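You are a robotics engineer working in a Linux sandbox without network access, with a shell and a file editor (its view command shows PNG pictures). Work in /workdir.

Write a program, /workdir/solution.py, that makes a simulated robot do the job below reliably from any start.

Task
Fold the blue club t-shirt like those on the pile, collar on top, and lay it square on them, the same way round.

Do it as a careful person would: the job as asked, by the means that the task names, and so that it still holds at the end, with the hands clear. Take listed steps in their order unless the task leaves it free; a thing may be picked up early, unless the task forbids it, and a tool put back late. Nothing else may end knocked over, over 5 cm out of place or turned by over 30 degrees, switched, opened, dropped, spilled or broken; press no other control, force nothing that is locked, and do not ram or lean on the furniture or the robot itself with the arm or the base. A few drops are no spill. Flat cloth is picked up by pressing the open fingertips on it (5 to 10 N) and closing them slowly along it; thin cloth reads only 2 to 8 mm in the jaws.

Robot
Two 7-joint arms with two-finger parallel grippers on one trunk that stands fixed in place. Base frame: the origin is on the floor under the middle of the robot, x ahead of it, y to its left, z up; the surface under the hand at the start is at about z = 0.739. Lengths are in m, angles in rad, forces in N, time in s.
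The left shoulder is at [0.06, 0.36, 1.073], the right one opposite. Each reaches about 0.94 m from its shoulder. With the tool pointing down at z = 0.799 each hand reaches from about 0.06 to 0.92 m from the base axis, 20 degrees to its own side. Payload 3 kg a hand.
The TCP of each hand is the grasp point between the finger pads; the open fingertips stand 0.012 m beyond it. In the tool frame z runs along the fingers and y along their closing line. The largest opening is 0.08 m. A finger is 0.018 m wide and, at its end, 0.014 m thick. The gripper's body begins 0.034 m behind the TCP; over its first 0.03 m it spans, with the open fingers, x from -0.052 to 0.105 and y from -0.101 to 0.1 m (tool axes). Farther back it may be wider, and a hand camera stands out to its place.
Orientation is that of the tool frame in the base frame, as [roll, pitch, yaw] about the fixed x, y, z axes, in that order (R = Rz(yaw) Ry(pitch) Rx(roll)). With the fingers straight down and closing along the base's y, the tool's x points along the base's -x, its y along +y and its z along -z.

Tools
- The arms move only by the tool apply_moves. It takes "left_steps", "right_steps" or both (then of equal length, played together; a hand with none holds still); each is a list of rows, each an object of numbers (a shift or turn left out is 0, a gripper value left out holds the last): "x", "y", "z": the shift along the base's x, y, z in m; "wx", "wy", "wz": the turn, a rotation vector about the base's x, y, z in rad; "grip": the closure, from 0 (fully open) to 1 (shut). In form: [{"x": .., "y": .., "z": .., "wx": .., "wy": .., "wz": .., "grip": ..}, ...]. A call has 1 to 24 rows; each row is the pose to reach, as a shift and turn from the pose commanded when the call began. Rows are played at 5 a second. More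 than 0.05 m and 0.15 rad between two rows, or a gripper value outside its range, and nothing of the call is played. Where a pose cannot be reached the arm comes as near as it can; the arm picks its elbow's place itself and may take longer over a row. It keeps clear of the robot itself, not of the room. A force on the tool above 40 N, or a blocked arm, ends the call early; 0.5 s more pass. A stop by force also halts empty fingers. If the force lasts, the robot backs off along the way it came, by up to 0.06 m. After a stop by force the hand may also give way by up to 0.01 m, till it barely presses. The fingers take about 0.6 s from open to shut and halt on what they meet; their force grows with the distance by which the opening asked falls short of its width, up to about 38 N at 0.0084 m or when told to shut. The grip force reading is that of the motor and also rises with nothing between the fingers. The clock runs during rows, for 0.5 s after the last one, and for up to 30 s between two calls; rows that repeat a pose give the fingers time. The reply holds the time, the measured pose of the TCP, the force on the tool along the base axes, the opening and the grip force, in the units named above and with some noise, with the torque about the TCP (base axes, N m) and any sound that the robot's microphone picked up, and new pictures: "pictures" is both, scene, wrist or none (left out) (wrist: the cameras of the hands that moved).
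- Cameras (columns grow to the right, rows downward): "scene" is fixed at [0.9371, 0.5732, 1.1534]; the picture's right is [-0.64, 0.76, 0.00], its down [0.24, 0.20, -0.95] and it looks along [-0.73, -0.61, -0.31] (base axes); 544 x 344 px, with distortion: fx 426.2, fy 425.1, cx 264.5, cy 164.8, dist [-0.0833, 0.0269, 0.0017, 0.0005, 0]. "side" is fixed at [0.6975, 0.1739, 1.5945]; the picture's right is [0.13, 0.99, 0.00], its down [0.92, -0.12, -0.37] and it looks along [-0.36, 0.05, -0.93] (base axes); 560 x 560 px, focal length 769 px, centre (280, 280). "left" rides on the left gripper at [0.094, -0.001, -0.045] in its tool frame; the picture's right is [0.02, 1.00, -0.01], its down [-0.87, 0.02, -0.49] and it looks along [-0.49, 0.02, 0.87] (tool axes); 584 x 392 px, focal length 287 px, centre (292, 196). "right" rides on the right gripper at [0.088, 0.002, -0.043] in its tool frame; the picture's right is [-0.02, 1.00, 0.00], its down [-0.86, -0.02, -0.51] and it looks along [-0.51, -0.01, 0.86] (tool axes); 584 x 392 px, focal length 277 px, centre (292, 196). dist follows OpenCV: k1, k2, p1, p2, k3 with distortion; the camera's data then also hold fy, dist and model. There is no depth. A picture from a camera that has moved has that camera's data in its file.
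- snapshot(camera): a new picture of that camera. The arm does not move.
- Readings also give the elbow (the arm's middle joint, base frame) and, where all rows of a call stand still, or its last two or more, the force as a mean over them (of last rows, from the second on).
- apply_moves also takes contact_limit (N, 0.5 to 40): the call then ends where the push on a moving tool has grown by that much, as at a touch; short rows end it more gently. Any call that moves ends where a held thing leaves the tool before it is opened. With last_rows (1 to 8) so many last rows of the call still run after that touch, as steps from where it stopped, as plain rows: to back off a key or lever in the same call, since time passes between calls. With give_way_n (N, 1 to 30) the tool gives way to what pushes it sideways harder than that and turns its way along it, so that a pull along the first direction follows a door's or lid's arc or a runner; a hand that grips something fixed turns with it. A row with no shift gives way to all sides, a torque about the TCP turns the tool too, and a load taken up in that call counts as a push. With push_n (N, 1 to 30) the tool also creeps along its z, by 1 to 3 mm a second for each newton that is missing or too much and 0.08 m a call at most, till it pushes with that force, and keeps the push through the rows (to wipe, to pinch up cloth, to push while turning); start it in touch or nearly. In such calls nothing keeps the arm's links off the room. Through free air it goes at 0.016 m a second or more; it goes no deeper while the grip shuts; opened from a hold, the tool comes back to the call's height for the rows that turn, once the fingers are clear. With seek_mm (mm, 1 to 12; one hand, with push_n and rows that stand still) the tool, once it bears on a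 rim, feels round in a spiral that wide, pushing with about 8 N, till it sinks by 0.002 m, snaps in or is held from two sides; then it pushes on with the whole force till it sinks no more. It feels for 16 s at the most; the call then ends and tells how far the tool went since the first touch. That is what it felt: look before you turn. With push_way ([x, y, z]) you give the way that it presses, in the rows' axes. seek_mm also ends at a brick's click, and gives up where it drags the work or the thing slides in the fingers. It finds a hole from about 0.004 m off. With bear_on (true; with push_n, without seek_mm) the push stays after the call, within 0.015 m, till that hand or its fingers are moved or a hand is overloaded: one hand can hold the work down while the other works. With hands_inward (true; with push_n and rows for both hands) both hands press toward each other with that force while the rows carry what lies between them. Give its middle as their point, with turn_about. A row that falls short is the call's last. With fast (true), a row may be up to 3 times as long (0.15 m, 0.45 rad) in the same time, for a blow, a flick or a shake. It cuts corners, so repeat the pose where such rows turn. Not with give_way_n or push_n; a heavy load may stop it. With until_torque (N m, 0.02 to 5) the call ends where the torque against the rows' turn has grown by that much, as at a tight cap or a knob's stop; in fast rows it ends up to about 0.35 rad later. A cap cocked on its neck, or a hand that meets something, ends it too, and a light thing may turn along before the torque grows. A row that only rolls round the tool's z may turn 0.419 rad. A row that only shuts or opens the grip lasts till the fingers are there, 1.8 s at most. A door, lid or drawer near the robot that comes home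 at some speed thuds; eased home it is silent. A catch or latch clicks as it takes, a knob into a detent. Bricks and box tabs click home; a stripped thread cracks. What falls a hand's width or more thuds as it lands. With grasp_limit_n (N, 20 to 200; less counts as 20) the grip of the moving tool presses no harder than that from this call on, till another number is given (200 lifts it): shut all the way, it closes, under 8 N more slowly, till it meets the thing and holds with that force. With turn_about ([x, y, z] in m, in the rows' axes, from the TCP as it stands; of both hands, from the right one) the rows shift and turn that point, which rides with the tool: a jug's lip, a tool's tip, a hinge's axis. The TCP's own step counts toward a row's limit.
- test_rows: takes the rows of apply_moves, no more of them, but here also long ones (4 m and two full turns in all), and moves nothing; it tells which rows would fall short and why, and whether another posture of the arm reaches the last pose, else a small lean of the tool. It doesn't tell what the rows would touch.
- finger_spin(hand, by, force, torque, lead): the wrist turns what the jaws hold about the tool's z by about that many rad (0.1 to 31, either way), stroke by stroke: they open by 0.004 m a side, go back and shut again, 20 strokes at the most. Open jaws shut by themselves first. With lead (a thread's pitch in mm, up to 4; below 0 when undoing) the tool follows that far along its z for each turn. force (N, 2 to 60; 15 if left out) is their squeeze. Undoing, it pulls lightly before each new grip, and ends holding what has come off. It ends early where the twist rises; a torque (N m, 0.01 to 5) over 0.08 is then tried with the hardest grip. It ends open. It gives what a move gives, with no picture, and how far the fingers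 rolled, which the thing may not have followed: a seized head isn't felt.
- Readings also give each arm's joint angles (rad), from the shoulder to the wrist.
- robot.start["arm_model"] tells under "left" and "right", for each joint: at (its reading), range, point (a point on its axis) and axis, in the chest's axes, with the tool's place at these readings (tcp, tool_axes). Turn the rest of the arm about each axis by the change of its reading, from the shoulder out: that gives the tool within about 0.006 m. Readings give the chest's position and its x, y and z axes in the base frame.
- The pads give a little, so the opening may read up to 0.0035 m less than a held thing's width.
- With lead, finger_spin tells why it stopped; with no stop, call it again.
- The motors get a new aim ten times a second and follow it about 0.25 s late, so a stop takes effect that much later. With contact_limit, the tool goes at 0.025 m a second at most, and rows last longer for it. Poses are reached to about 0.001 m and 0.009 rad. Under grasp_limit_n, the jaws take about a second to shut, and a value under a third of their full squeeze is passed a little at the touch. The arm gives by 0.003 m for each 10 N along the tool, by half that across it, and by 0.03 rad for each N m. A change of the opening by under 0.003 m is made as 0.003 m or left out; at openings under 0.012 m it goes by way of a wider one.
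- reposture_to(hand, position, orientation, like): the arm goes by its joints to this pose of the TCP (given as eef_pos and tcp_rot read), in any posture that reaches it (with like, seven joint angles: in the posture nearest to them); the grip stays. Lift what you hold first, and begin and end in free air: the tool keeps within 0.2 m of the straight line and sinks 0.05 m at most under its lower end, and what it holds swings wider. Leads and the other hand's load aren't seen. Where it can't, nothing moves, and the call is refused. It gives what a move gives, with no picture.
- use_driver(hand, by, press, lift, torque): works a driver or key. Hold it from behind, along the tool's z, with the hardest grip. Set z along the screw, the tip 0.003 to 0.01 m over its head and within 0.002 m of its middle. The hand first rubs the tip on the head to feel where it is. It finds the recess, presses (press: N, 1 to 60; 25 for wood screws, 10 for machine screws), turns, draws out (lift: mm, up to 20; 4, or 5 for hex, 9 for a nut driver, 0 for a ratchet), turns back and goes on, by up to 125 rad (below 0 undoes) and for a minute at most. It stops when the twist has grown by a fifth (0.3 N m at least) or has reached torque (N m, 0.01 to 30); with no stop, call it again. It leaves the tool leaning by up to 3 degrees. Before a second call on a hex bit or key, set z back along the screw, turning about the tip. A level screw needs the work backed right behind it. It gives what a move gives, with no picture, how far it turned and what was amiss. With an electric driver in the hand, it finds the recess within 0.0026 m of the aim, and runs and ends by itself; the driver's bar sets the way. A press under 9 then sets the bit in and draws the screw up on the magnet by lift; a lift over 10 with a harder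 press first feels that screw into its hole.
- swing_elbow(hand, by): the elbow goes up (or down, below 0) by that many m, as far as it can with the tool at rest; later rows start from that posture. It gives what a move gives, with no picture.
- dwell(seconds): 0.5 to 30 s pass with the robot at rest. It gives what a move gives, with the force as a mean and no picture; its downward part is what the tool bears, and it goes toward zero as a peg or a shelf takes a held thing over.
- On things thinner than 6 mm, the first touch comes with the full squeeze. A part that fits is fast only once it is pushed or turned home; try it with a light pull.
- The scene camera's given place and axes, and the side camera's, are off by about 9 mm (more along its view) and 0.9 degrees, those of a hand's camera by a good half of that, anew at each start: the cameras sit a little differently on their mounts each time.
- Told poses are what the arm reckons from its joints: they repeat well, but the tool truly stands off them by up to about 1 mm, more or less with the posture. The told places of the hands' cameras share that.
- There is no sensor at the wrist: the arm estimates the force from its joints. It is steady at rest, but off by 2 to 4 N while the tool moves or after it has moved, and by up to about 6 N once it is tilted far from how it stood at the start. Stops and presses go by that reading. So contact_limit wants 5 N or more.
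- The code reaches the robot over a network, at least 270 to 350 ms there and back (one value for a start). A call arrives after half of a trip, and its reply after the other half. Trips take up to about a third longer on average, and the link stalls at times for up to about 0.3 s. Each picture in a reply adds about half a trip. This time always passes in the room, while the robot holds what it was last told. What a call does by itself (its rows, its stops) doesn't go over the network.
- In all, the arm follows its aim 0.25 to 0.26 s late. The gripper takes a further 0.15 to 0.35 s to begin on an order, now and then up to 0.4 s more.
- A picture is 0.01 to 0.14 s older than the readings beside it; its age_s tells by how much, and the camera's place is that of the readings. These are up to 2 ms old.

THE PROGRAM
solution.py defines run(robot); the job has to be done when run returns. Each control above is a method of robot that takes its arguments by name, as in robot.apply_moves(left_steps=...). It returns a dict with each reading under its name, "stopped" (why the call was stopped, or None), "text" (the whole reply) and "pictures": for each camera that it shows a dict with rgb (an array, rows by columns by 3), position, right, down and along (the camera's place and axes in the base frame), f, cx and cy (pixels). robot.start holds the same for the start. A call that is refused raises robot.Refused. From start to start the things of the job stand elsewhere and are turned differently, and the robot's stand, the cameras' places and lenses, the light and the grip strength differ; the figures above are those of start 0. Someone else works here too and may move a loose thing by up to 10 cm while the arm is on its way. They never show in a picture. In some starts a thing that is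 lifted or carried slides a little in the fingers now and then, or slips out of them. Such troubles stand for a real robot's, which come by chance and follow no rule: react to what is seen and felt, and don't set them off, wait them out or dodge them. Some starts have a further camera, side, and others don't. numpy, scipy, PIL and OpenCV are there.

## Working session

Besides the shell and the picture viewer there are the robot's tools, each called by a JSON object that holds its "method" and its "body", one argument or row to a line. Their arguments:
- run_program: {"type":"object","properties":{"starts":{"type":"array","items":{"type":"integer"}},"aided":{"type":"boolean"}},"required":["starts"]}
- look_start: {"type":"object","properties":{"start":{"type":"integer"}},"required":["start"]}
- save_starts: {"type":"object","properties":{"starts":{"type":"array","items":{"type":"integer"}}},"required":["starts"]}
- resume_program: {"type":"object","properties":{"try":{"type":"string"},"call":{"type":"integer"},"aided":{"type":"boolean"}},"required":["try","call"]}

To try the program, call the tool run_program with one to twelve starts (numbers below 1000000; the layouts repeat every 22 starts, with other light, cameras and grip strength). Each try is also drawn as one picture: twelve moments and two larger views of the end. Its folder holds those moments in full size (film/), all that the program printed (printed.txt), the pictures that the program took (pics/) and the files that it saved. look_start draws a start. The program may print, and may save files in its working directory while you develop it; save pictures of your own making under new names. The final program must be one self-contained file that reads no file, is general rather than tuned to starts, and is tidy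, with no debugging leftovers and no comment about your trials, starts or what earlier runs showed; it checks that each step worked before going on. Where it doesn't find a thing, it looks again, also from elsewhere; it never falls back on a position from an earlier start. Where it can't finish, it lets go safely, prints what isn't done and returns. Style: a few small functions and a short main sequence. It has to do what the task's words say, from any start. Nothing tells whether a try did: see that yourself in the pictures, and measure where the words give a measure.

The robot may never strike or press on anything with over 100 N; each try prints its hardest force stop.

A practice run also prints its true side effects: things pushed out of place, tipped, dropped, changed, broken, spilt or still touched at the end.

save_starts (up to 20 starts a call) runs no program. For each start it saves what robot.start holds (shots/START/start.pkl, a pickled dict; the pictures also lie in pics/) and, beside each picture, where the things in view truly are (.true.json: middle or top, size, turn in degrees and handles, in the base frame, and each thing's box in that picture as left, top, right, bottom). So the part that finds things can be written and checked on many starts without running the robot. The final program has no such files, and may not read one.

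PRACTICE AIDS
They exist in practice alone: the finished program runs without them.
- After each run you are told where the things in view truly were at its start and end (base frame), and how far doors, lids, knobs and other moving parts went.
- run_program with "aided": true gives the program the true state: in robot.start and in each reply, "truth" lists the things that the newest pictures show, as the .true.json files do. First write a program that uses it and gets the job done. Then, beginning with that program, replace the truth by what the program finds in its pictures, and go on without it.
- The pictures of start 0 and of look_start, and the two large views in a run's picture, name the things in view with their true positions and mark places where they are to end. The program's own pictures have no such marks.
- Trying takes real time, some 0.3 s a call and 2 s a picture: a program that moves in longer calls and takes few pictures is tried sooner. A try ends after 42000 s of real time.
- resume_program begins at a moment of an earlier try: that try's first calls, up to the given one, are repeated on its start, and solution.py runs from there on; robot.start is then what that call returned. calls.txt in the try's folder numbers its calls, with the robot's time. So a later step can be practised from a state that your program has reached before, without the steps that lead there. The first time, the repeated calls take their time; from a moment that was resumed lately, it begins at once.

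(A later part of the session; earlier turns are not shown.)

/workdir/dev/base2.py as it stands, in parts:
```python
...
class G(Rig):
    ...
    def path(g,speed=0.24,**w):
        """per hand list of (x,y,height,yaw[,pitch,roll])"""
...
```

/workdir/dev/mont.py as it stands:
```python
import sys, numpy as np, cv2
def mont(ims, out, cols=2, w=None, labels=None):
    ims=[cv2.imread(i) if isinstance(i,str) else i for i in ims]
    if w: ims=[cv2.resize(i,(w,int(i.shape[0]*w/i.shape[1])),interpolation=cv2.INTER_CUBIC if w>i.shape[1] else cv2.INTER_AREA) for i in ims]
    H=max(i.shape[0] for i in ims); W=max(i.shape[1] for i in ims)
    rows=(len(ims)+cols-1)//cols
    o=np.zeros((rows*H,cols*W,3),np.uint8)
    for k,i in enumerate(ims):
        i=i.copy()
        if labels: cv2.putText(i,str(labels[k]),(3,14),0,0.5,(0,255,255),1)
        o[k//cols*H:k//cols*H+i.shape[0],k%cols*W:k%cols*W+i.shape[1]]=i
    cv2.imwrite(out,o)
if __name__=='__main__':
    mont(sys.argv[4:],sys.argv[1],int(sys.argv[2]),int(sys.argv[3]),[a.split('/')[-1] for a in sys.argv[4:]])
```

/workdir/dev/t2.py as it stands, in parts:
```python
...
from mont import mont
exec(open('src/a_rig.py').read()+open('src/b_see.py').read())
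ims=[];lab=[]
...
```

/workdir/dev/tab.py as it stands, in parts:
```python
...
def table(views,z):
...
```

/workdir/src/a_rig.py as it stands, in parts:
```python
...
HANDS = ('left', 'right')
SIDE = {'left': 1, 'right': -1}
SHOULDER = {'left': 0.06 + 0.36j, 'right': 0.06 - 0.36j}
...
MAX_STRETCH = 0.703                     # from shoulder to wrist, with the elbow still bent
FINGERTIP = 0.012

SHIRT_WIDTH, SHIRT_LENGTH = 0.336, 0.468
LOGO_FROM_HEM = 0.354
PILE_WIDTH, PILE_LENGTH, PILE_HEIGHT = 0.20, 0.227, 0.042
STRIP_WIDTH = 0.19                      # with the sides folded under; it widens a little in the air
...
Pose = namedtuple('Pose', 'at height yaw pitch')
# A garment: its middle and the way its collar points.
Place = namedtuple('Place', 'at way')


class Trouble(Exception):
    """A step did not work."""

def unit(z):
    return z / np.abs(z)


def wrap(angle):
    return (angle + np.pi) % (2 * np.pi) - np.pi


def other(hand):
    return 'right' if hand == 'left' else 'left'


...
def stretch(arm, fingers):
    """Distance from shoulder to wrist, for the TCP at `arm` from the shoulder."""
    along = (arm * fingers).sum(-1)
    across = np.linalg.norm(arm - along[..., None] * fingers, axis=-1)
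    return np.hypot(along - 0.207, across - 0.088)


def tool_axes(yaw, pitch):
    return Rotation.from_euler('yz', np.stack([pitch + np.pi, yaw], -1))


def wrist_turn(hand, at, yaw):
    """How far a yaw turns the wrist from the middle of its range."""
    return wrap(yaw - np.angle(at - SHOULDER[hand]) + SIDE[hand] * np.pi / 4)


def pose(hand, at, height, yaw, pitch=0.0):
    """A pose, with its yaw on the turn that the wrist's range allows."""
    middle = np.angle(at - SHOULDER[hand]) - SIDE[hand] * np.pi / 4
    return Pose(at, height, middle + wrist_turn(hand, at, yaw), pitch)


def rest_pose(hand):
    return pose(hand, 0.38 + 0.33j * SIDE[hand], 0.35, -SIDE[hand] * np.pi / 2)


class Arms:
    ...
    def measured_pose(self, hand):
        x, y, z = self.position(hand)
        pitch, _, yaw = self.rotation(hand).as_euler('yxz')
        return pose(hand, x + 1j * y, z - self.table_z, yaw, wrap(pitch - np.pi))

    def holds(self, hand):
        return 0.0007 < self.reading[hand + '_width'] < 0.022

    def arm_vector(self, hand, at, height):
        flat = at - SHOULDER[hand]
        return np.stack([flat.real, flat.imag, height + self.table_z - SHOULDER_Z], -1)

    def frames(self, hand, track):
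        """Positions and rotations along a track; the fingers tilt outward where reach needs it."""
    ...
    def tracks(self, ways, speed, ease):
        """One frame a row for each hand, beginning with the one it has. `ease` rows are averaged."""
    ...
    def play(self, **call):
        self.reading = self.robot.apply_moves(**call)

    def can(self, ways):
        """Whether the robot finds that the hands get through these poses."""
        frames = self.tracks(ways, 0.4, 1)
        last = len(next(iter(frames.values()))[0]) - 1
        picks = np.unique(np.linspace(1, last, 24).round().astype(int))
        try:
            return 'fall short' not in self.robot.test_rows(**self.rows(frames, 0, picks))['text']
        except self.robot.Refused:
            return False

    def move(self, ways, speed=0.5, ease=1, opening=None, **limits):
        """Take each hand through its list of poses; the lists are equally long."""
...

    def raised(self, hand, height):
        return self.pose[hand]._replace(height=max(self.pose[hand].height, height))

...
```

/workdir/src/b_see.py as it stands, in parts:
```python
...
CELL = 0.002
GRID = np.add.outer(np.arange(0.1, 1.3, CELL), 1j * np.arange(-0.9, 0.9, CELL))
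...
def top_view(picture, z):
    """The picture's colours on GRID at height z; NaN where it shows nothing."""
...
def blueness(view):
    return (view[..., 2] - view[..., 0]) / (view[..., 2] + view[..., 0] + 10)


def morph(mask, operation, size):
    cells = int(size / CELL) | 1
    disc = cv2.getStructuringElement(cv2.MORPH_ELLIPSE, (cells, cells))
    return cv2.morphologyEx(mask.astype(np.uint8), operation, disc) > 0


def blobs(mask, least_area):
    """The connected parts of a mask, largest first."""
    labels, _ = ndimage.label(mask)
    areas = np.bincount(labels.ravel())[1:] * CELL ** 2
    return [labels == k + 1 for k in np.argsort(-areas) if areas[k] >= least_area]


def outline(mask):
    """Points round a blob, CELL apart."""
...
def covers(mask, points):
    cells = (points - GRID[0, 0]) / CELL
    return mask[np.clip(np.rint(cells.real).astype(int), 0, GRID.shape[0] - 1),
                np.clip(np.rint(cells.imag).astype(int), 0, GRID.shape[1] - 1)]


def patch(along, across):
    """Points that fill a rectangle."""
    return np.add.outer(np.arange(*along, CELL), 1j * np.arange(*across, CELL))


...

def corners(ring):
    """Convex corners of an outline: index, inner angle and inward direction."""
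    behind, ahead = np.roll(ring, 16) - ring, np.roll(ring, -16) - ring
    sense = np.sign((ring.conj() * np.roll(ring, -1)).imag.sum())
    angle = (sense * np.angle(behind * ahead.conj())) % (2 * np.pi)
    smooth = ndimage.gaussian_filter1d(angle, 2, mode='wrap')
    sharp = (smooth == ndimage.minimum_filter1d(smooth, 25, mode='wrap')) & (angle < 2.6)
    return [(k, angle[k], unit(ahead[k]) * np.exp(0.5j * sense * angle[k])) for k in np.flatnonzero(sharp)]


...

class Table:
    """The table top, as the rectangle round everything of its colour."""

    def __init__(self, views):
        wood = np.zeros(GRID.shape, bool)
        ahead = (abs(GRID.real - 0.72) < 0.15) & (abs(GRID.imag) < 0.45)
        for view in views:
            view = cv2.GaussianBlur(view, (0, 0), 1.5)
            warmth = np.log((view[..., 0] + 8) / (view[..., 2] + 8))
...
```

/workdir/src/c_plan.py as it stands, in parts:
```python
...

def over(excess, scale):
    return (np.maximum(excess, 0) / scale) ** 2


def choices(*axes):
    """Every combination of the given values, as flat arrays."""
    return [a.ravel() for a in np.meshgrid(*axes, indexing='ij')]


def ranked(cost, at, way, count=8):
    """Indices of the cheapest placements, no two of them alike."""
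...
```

```bash
cd /workdir && python3 - <<'F'
import re
a=open('src/a_rig.py').read()
a=a.replace('''def wrist_turn(hand, at, yaw):
    """How far a yaw turns the wrist from the middle of its range."""
    return wrap(yaw - np.angle(at - SHOULDER[hand]) + SIDE[hand] * np.pi / 4)


def pose(hand, at, height, yaw, pitch=0.0):
    """A pose, with its yaw on the turn that the wrist's range allows."""
    middle = np.angle(at - SHOULDER[hand]) - SIDE[hand] * np.pi / 4
    return Pose(at, height, middle + wrist_turn(hand, at, yaw), pitch)
''','''def easy_yaw(hand, at):
    """The yaw that leaves the wrist in the middle of its range."""
    return np.angle(at - SHOULDER[hand]) - SIDE[hand] * np.pi / 4


def pose(hand, at, height, yaw, pitch=0.0):
    """A pose, with its yaw on the turn that the wrist's range allows."""
    return Pose(at, height, easy_yaw(hand, at) + wrap(yaw - easy_yaw(hand, at)), pitch)
''')
a=a.replace("FINGERTIP = 0.012\n","WRIST_RANGE = 2.7\nFINGERTIP = 0.012\nCLEAR_HEIGHT = 0.13                     # over all the cloth on the table\n")
a=a.replace('''        frames = self.tracks(ways, 0.4, 1)
        last = len(next(iter(frames.values()))[0]) - 1
        picks = np.unique(np.linspace(1, last, 24).round().astype(int))
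''','''        frames = self.tracks(ways, 2.5, 1)
        last = len(next(iter(frames.values()))[0]) - 1
        picks = np.unique(np.linspace(1, last, 24).round().astype(int))
''')
a=a[:a.index("    def raised(")]+'''    def travel(self, goals, opening=None):
        """Go through free air to one pose a hand."""
        self.move({hand: [self.pose[hand]._replace(height=max(self.pose[hand].height, CLEAR_HEIGHT)), goal]
                   for hand, goal in goals.items()}, 0.45, 2, opening)

    def press(self, hands):
        """Lower the fingertips until they bear on the table."""
        for _ in range(5):
            self.play(**{hand + '_steps': [{}] * 6 for hand in hands}, push_n=8)
            for hand in hands:
                self.pose[hand] = Pose(*self.measured_pose(hand)[:2], *self.pose[hand][2:])
            if all(self.reading[hand + '_force'][2] > 5 for hand in hands):
                return
        raise Trouble('the fingertips met nothing')

    def pinch_pose(self, hand, at, yaw, pitch):
        """The pose nearest to the given one that aims both fingertips evenly at `at`."""
        yaws, pitches = choices(yaw + np.linspace(-1.6, 1.6, 33), np.linspace(-0.36, 0.6, 33))
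        fingers = tool_axes(yaws, pitches).apply([0, 0, 1.0])
        need = stretch(self.arm_vector(hand, at, 0.0) - FINGERTIP * fingers, fingers)
        k = np.argmin((yaws - yaw) ** 2 + 5 * (pitches - pitch) ** 2 + over(need - MAX_STRETCH + 0.002, 0.001)
                      + over(abs(wrap(yaws - easy_yaw(hand, at))) - WRIST_RANGE, 0.01))
        return pose(hand, at + 0.028 * np.tan(pitches[k]) * np.exp(1j * yaws[k]), 0.028, yaws[k], pitches[k])

    def pinch(self, poses, opening):
        """Press the open fingertips on the cloth and close them slowly along it."""
        self.travel({hand: low._replace(height=CLEAR_HEIGHT) for hand, low in poses.items()}, opening)
        self.move({hand: [low] for hand, low in poses.items()}, 0.15, 2)
        self.press(poses)
        closing = [dict(grip=grip, x=0.0003 * (-1) ** k)
                   for k, grip in enumerate(np.linspace(1 - opening / 0.08, 0.78, 5)[1:].tolist())]
        self.play(**{hand + '_steps': [{}, *closing, dict(grip=1)] for hand in poses}, push_n=8)
        self.move({hand: [self.pose[hand]._replace(height=self.pose[hand].height + 0.015)] for hand in poses},
                  0.04, opening=0)
        self.check_hold(poses)

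    def check_hold(self, hands):
        if not all(self.holds(hand) for hand in hands):
            raise Trouble('a hand has no cloth in it')

    def let_go(self, hands, way):
        self.move({hand: stroke(self.pose[hand], way) for hand in hands}, 0.2, opening=0.03)


class Hold:
    """Both hands on the shirt, moved as one."""

    def __init__(self, arms, left, right, pitch):
        self.arms, self.pitch = arms, pitch
        self.middle, self.span, self.height = (left + right) / 2, abs(left - right), 0.0
        self.angle = self.first_angle = np.angle((left - right) / 1j)
        self.pinches = {hand: arms.pinch_pose(hand, at, self.angle - SIDE[hand] * np.pi / 2, pitch)
                        for hand, at in zip(HANDS, (left, right))}

    def hand_pose(self, hand, middle, angle, height):
        half = self.span / 2 - FINGERTIP * np.sin(self.pitch)
        at = middle + SIDE[hand] * 1j * np.exp(1j * angle) * half
        turn = self.pinches[hand].yaw + angle - self.first_angle - easy_yaw(hand, at)
        return Pose(at, height, easy_yaw(hand, at) + np.clip(turn, -WRIST_RANGE, WRIST_RANGE), self.pitch)

    def ways(self, stations):
        return {hand: [self.hand_pose(hand, *station) for station in stations] for hand in HANDS}

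    def lifting(self, lay):
        """Stations from here to where the shirt hangs ready for a lay."""
        middle, angle, height = self.laying(lay)[0]
        return [(self.middle + along * (middle - self.middle), self.angle + along * (angle - self.angle),
                 self.height + up * (height - self.height))
                for along, up in ((0, 0.35), (0.15, 0.7), (0.4, 0.97), (0.7, 1), (1, 1))]

    @staticmethod
    def laying(lay):
        return [(lay.at + shift * lay.back, np.angle(lay.line / 1j), height) for shift, height in lay.path]

    def first_possible(self, lays):
        for lay in lays:
            ways = self.ways(self.lifting(lay) + self.laying(lay))
            for hand, low in self.pinches.items():
                reaching = [] if self.height else [low._replace(height=CLEAR_HEIGHT), low._replace(height=0.015)]
                ways[hand] = [*reaching, *ways[hand], stroke(ways[hand][-1], -lay.back)[-3]]
            if self.arms.can(ways):
                return lay
        return None

    def go(self, stations, speed, ease):
        self.arms.move(self.ways(stations), speed, ease)
        self.middle, self.angle, self.height = stations[-1]
        self.arms.check_hold(HANDS)

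    def tauten(self, longest):
        """Part the hands until the cloth between them pulls, or is that long."""
        while self.span < longest:
            self.span = min(self.span + 0.025, longest)
            self.go([(self.middle, self.angle, self.height)], 0.1, 1)
            x, y, _ = np.subtract(self.arms.reading['right_force'], self.arms.reading['left_force'])
            pull = ((x + 1j * y) / np.exp(1j * self.angle)).imag
            if pull > 8:
                self.span -= min(0.001 * pull, 0.025)
                return

    def lay_down(self, lay, speed):
        self.go(self.laying(lay), speed, 1)
        self.arms.let_go(HANDS, -lay.back)
'''
a=a.replace('''def rest_pose(hand):''','''def stroke(begin, way):
    """Poses for letting go: the opening fingers move on and smooth out the pinch."""
    steps = ((0.002, 0), (0.006, 0), (0.012, 0), (0.02, 0), (0.03, 0), (0.045, 0), (0.055, 0.015), (0.055, 0.05))
    return [begin._replace(at=begin.at + shift * way, height=begin.height + up) for shift, up in steps]


def rest_pose(hand):''')
a=a.replace('''def other(hand):''','''def over(excess, scale):
    return (np.maximum(excess, 0) / scale) ** 2


def choices(*axes):
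    """Every combination of the given values, as flat arrays."""
    return [a.ravel() for a in np.meshgrid(*axes, indexing='ij')]


def other(hand):''')
a=a.replace('''Place = namedtuple('Place', 'at way')
''','''Place = namedtuple('Place', 'at way')
# Laying down with both hands: their middle at the end, the way from the right hand to the left,
# the way back to where the cloth touches first, and stations (distance back, height).
Lay = namedtuple('Lay', 'at line back path')
''')
open('src/a_rig.py','w').write(a)

b=open('src/b_see.py').read()
i=b.index('def corners(ring)'); j=b.index('class Table')
b=b[:i]+'''def printed(view, cloth):
    light = view.sum(-1)
    return cloth & ((blueness(view) < 0.15) | (light > 1.45 * np.nanmedian(light[cloth])))


def logos(view, cloth):
    """The printed cubes that lie open on the cloth, each with the way to its collar."""
    found = []
    for cube in blobs(morph(morph(printed(view, cloth), cv2.MORPH_CLOSE, 0.006), cv2.MORPH_OPEN, 0.03), 0.0016):
        orange = cube & (blueness(view) < -0.2)
        if cube.sum() * CELL ** 2 < 0.008 and 0.12 < orange.sum() / cube.sum() < 0.55:
            middle = GRID[cube].mean()
            found.append(Place(middle, unit(GRID[orange].mean() - middle) * np.exp(-2.1j)))
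    return found


'''+b[j:]+'''

class Shirt:
    """What a view from above shows of the shirt. Corners are indices into its outline."""

    def __init__(self, view, mask):
        self.mask, self.ring = mask, outline(mask)
        self.middle, self.area = GRID[mask].mean(), mask.sum() * CELL ** 2
        self.logo = next(iter(logos(view, mask)), None)
        self.face_up = printed(view, morph(mask, cv2.MORPH_ERODE, 0.01)).sum() * CELL ** 2 > 0.001
        behind, ahead = np.roll(self.ring, 20) - self.ring, np.roll(self.ring, -20) - self.ring
        sense = np.sign((self.ring.conj() * np.roll(self.ring, -1)).imag.sum())
        self.angle = (sense * np.angle(behind * ahead.conj())) % (2 * np.pi)
        self.grips = self.ring + 0.02 * np.exp(1j * (np.angle(ahead) + sense * self.angle / 2))
        smooth = ndimage.gaussian_filter1d(self.angle, 2, mode='wrap')
        self.corners = np.flatnonzero((smooth == ndimage.minimum_filter1d(smooth, 25, mode='wrap')) & (smooth < 2.6))

    def pairs(self):
        return list(itertools.combinations(self.corners, 2))

    def apart(self, pair):
        return abs(self.ring[pair[0]] - self.ring[pair[1]])

    def hem_misfit(self, pair):
        """How unlike the hem the outline between two corners is."""
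        first, last = sorted(pair)
        edge = min(self.ring[first:last + 1], np.r_[self.ring[last:], self.ring[:first + 1]], key=len)
        bow = abs(((edge - edge[0]) / unit(edge[-1] - edge[0])).imag).max()
        return (over(SHIRT_WIDTH - self.apart(pair), 0.035) + over(self.apart(pair) - SHIRT_WIDTH - 0.01, 0.015)
                + over(bow, 0.025) + over(abs(self.angle[list(pair)] - 1.45), 0.5).sum())

    def open_hem(self):
        """The middle of the hem, if the shirt lies spread out and face up."""
        if not self.logo or len(self.corners) < 2:
            return None
        pair = min(self.pairs(), key=self.hem_misfit)
        one, two = self.ring[list(pair)]
        way = 1j * unit(one - two)
        hem = Place((one + two) / 2, way * np.sign((self.logo.way / way).real))
        offset = (self.logo.at - hem.at) / hem.way
        chest = covers(self.mask, self.logo.at + self.logo.way * patch((-0.05, 0.07), (-0.13, 0.13)))
        beyond = covers(self.mask, self.logo.at + self.logo.way * patch((0.13, 0.17), (-0.13, 0.13)))
        spread = (self.hem_misfit(pair) < 5 and abs(self.logo.way - hem.way) < 0.3 and 0.17 < offset.real < 0.38
                  and abs(offset.imag) < 0.05 and chest.mean() > 0.98 and beyond.mean() < 0.05)
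        return hem if spread else None

    def strip(self):
        """Middle and width of the line to halve it on, if both sides are neatly folded under."""
        if not self.logo:
            return None
        ways = self.logo.way * np.exp(1j * np.linspace(-0.2, 0.2, 81))
        way = ways[np.ptp((self.ring / ways[:, None]).imag, axis=1).argmin()]
        ring = (self.ring - self.logo.at) / way
        waist = ring.imag[abs(ring.real + FOLD_FROM_LOGO) < 0.02]
        neat = (0.165 < np.ptp(ring.imag) < 0.232 and abs(ring.imag.max() + ring.imag.min()) < 0.04
                and 0.08 < ring.real.max() < 0.13 and -0.39 < ring.real.min() < -0.3
                and self.area > 0.82 * np.ptp(ring.real) * np.ptp(ring.imag))
        if not neat:
            return None
        return Place(self.logo.at + way * (0.5j * (waist.max() + waist.min()) - FOLD_FROM_LOGO), way), np.ptp(waist)
'''
open('src/b_see.py','w').write(b)
a=open('src/a_rig.py').read().replace("LOGO_FROM_HEM = 0.354\n","LOGO_FROM_HEM, FOLD_FROM_LOGO = 0.354, 0.138\n"); open('src/a_rig.py','w').write(a)
F
cat > dev/t5.py <<'F'
import pickle,glob,time,sys
sys.path.insert(0,'dev')
from mont import mont
exec(''.join(open(f'src/{f}.py').read() for f in ('a_rig','b_see')))
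for f in sorted(glob.glob('runs/005*/snap*tri*')+glob.glob('runs/00[5-9]*/snap*flat*')+glob.glob('runs/011*/snap*flats*')):
    p,T,*_=pickle.load(open(f,'rb'))
    t=[t for t in T if 'own_corners' in t][0]
    H=np.array([complex(*q[:2]) for q in t['own_corners'][:2]])
    v=top_view(p,0.745); s=Shirt(v,blobs(ndimage.binary_fill_holes(morph(blueness(v)>0.15,cv2.MORPH_OPEN,0.006)),0.01)[0])
    P=sorted(s.pairs(),key=s.hem_misfit)[:2]
    h=s.open_hem()
    print(f[5:],round(s.area,3),s.face_up,[(round(float(s.hem_misfit(q)),1),round(float(s.apart(q)),3),bool(abs(s.ring[list(q)][:,None]-H).min(1).max()<0.04)) for q in P],h and (np.round((s.logo.at-h.at)/h.way,3),round(np.angle(s.logo.way/h.way),3)),s.strip())
F
python3 dev/t5.py
```

```text
005_start1/snap001_left_strip1.pkl 0.048 False [(7.2, 0.324, False), (8.3, 0.274, False)] None None
005_start1/snap003_right_strip2.pkl 0.045 False [(6.8, 0.319, False), (8.1, 0.268, False)] None None
005_start1/snap005_left_tri.pkl 0.028 False [(17.6, 0.229, False), (20.5, 0.23, False)] None None
005_start1/snap007_left_flat.pkl 0.036 False [(19.1, 0.201, False), (22.8, 0.217, False)] None None
005_start12/snap001_left_strip1.pkl 0.041 True [(4.9, 0.341, False), (6.3, 0.343, False)] None None
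005_start12/snap003_right_strip2.pkl 0.052 True [(12.1, 0.236, False), (16.3, 0.217, False)] None None
005_start12/snap005_left_tri.pkl 0.098 True [(1.0, 0.332, True), (4.9, 0.329, False)] None None
005_start12/snap007_left_flat.pkl 0.145 False [(1.0, 0.329, True), (5.1, 0.294, False)] None None
005_start13/snap001_left_strip1.pkl 0.057 False [(4.3, 0.324, False), (6.2, 0.312, False)] None None
005_start13/snap003_right_strip2.pkl 0.056 False [(6.7, 0.293, False), (12.8, 0.321, False)] None None
005_start13/snap005_left_tri.pkl 0.081 False [(5.6, 0.3, False), (7.8, 0.332, False)] None None
005_start13/snap007_left_flat.pkl 0.129 False [(0.7, 0.334, True), (6.9, 0.266, False)] None None
005_start15/snap001_left_strip1.pkl 0.055 True [(4.9, 0.341, False), (6.2, 0.306, False)] None None
005_start15/snap003_right_strip2.pkl 0.06 False [(21.7, 0.413, False), (31.2, 0.416, False)] None None
005_start15/snap005_left_tri.pkl 0.096 False [(0.8, 0.331, True), (6.2, 0.274, False)] None None
005_start15/snap007_left_flat.pkl 0.052 False [(142.6, 0.524, False)] None None
005_start2/snap001_left_strip1.pkl 0.065 True [(3.3, 0.315, False), (4.4, 0.321, False)] None None
005_start2/snap003_right_strip2.pkl 0.076 False [(7.4, 0.376, False), (12.4, 0.234, False)] None None
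005_start2/snap005_left_tri.pkl 0.099 True [(10.1, 0.246, False), (11.8, 0.392, False)] None None
005_start2/snap007_left_flat.pkl 0.059 False [(10.7, 0.386, False), (18.9, 0.404, False)] None None
005_start3/snap001_left_strip1.pkl 0.055 False [(6.8, 0.342, False), (9.4, 0.335, False)] None None
005_start3/snap003_right_strip2.pkl 0.066 False [(6.1, 0.338, False), (6.9, 0.351, False)] None None
005_start3/snap005_left_tri.pkl 0.093 True [(1.7, 0.353, False), (2.3, 0.357, False)] None None
005_start3/snap007_left_flat.pkl 0.129 False [(0.9, 0.333, True), (3.0, 0.356, False)] None None
006_start13/snap002_left_flat.pkl 0.05 True [(15.7, 0.207, False), (15.9, 0.211, False)] None None
006_start13/snap003_left_flat2.pkl 0.028 False [(15.7, 0.205, False), (18.1, 0.242, False)] None None
007_start13/snap000_left_flat.pkl 0.118 False [(0.4, 0.331, True), (7.0, 0.302, False)] None None
007_start13/snap001_left_flat.pkl 0.115 False [(0.8, 0.32, True), (7.0, 0.303, False)] None None
008_start13/snap002_left_flat.pkl 0.156 True [(0.4, 0.341, True), (4.7, 0.353, False)] (np.complex128(0.331-0.015j), np.float64(0.085)) None
008_start13/snap003_left_flat2.pkl 0.154 True [(6.4, 0.312, False), (7.0, 0.324, False)] None None
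009_start13/snap001_left_flat.pkl 0.156 True [(1.9, 0.32, True), (5.5, 0.358, False)] (np.complex128(0.357-0.011j), np.float64(0.116)) None
009_start13/snap006_left_flatstrip.pkl 0.085 True [(18.7, 0.407, False), (19.4, 0.19, False)] None (Place(at=np.complex128(0.55799992212564+0.04731716758472147j), way=np.complex128(-0.008915648765059464-0.9999602548137091j)), np.float64(0.18833651884640448))
009_start13/snap009_left_flatpacket.pkl 0.05 True [(12.1, 0.284, False), (13.0, 0.242, False)] None None
011_start13/snap002_left_flatstrip.pkl 0.101 True [(14.2, 0.22, False), (17.4, 0.195, False)] None (Place(at=np.complex128(0.5249549082581727+0.04830822728005821j), way=np.complex128(0.003080194982095726-0.9999952561881842j)), np.float64(0.2300270400388306))
```

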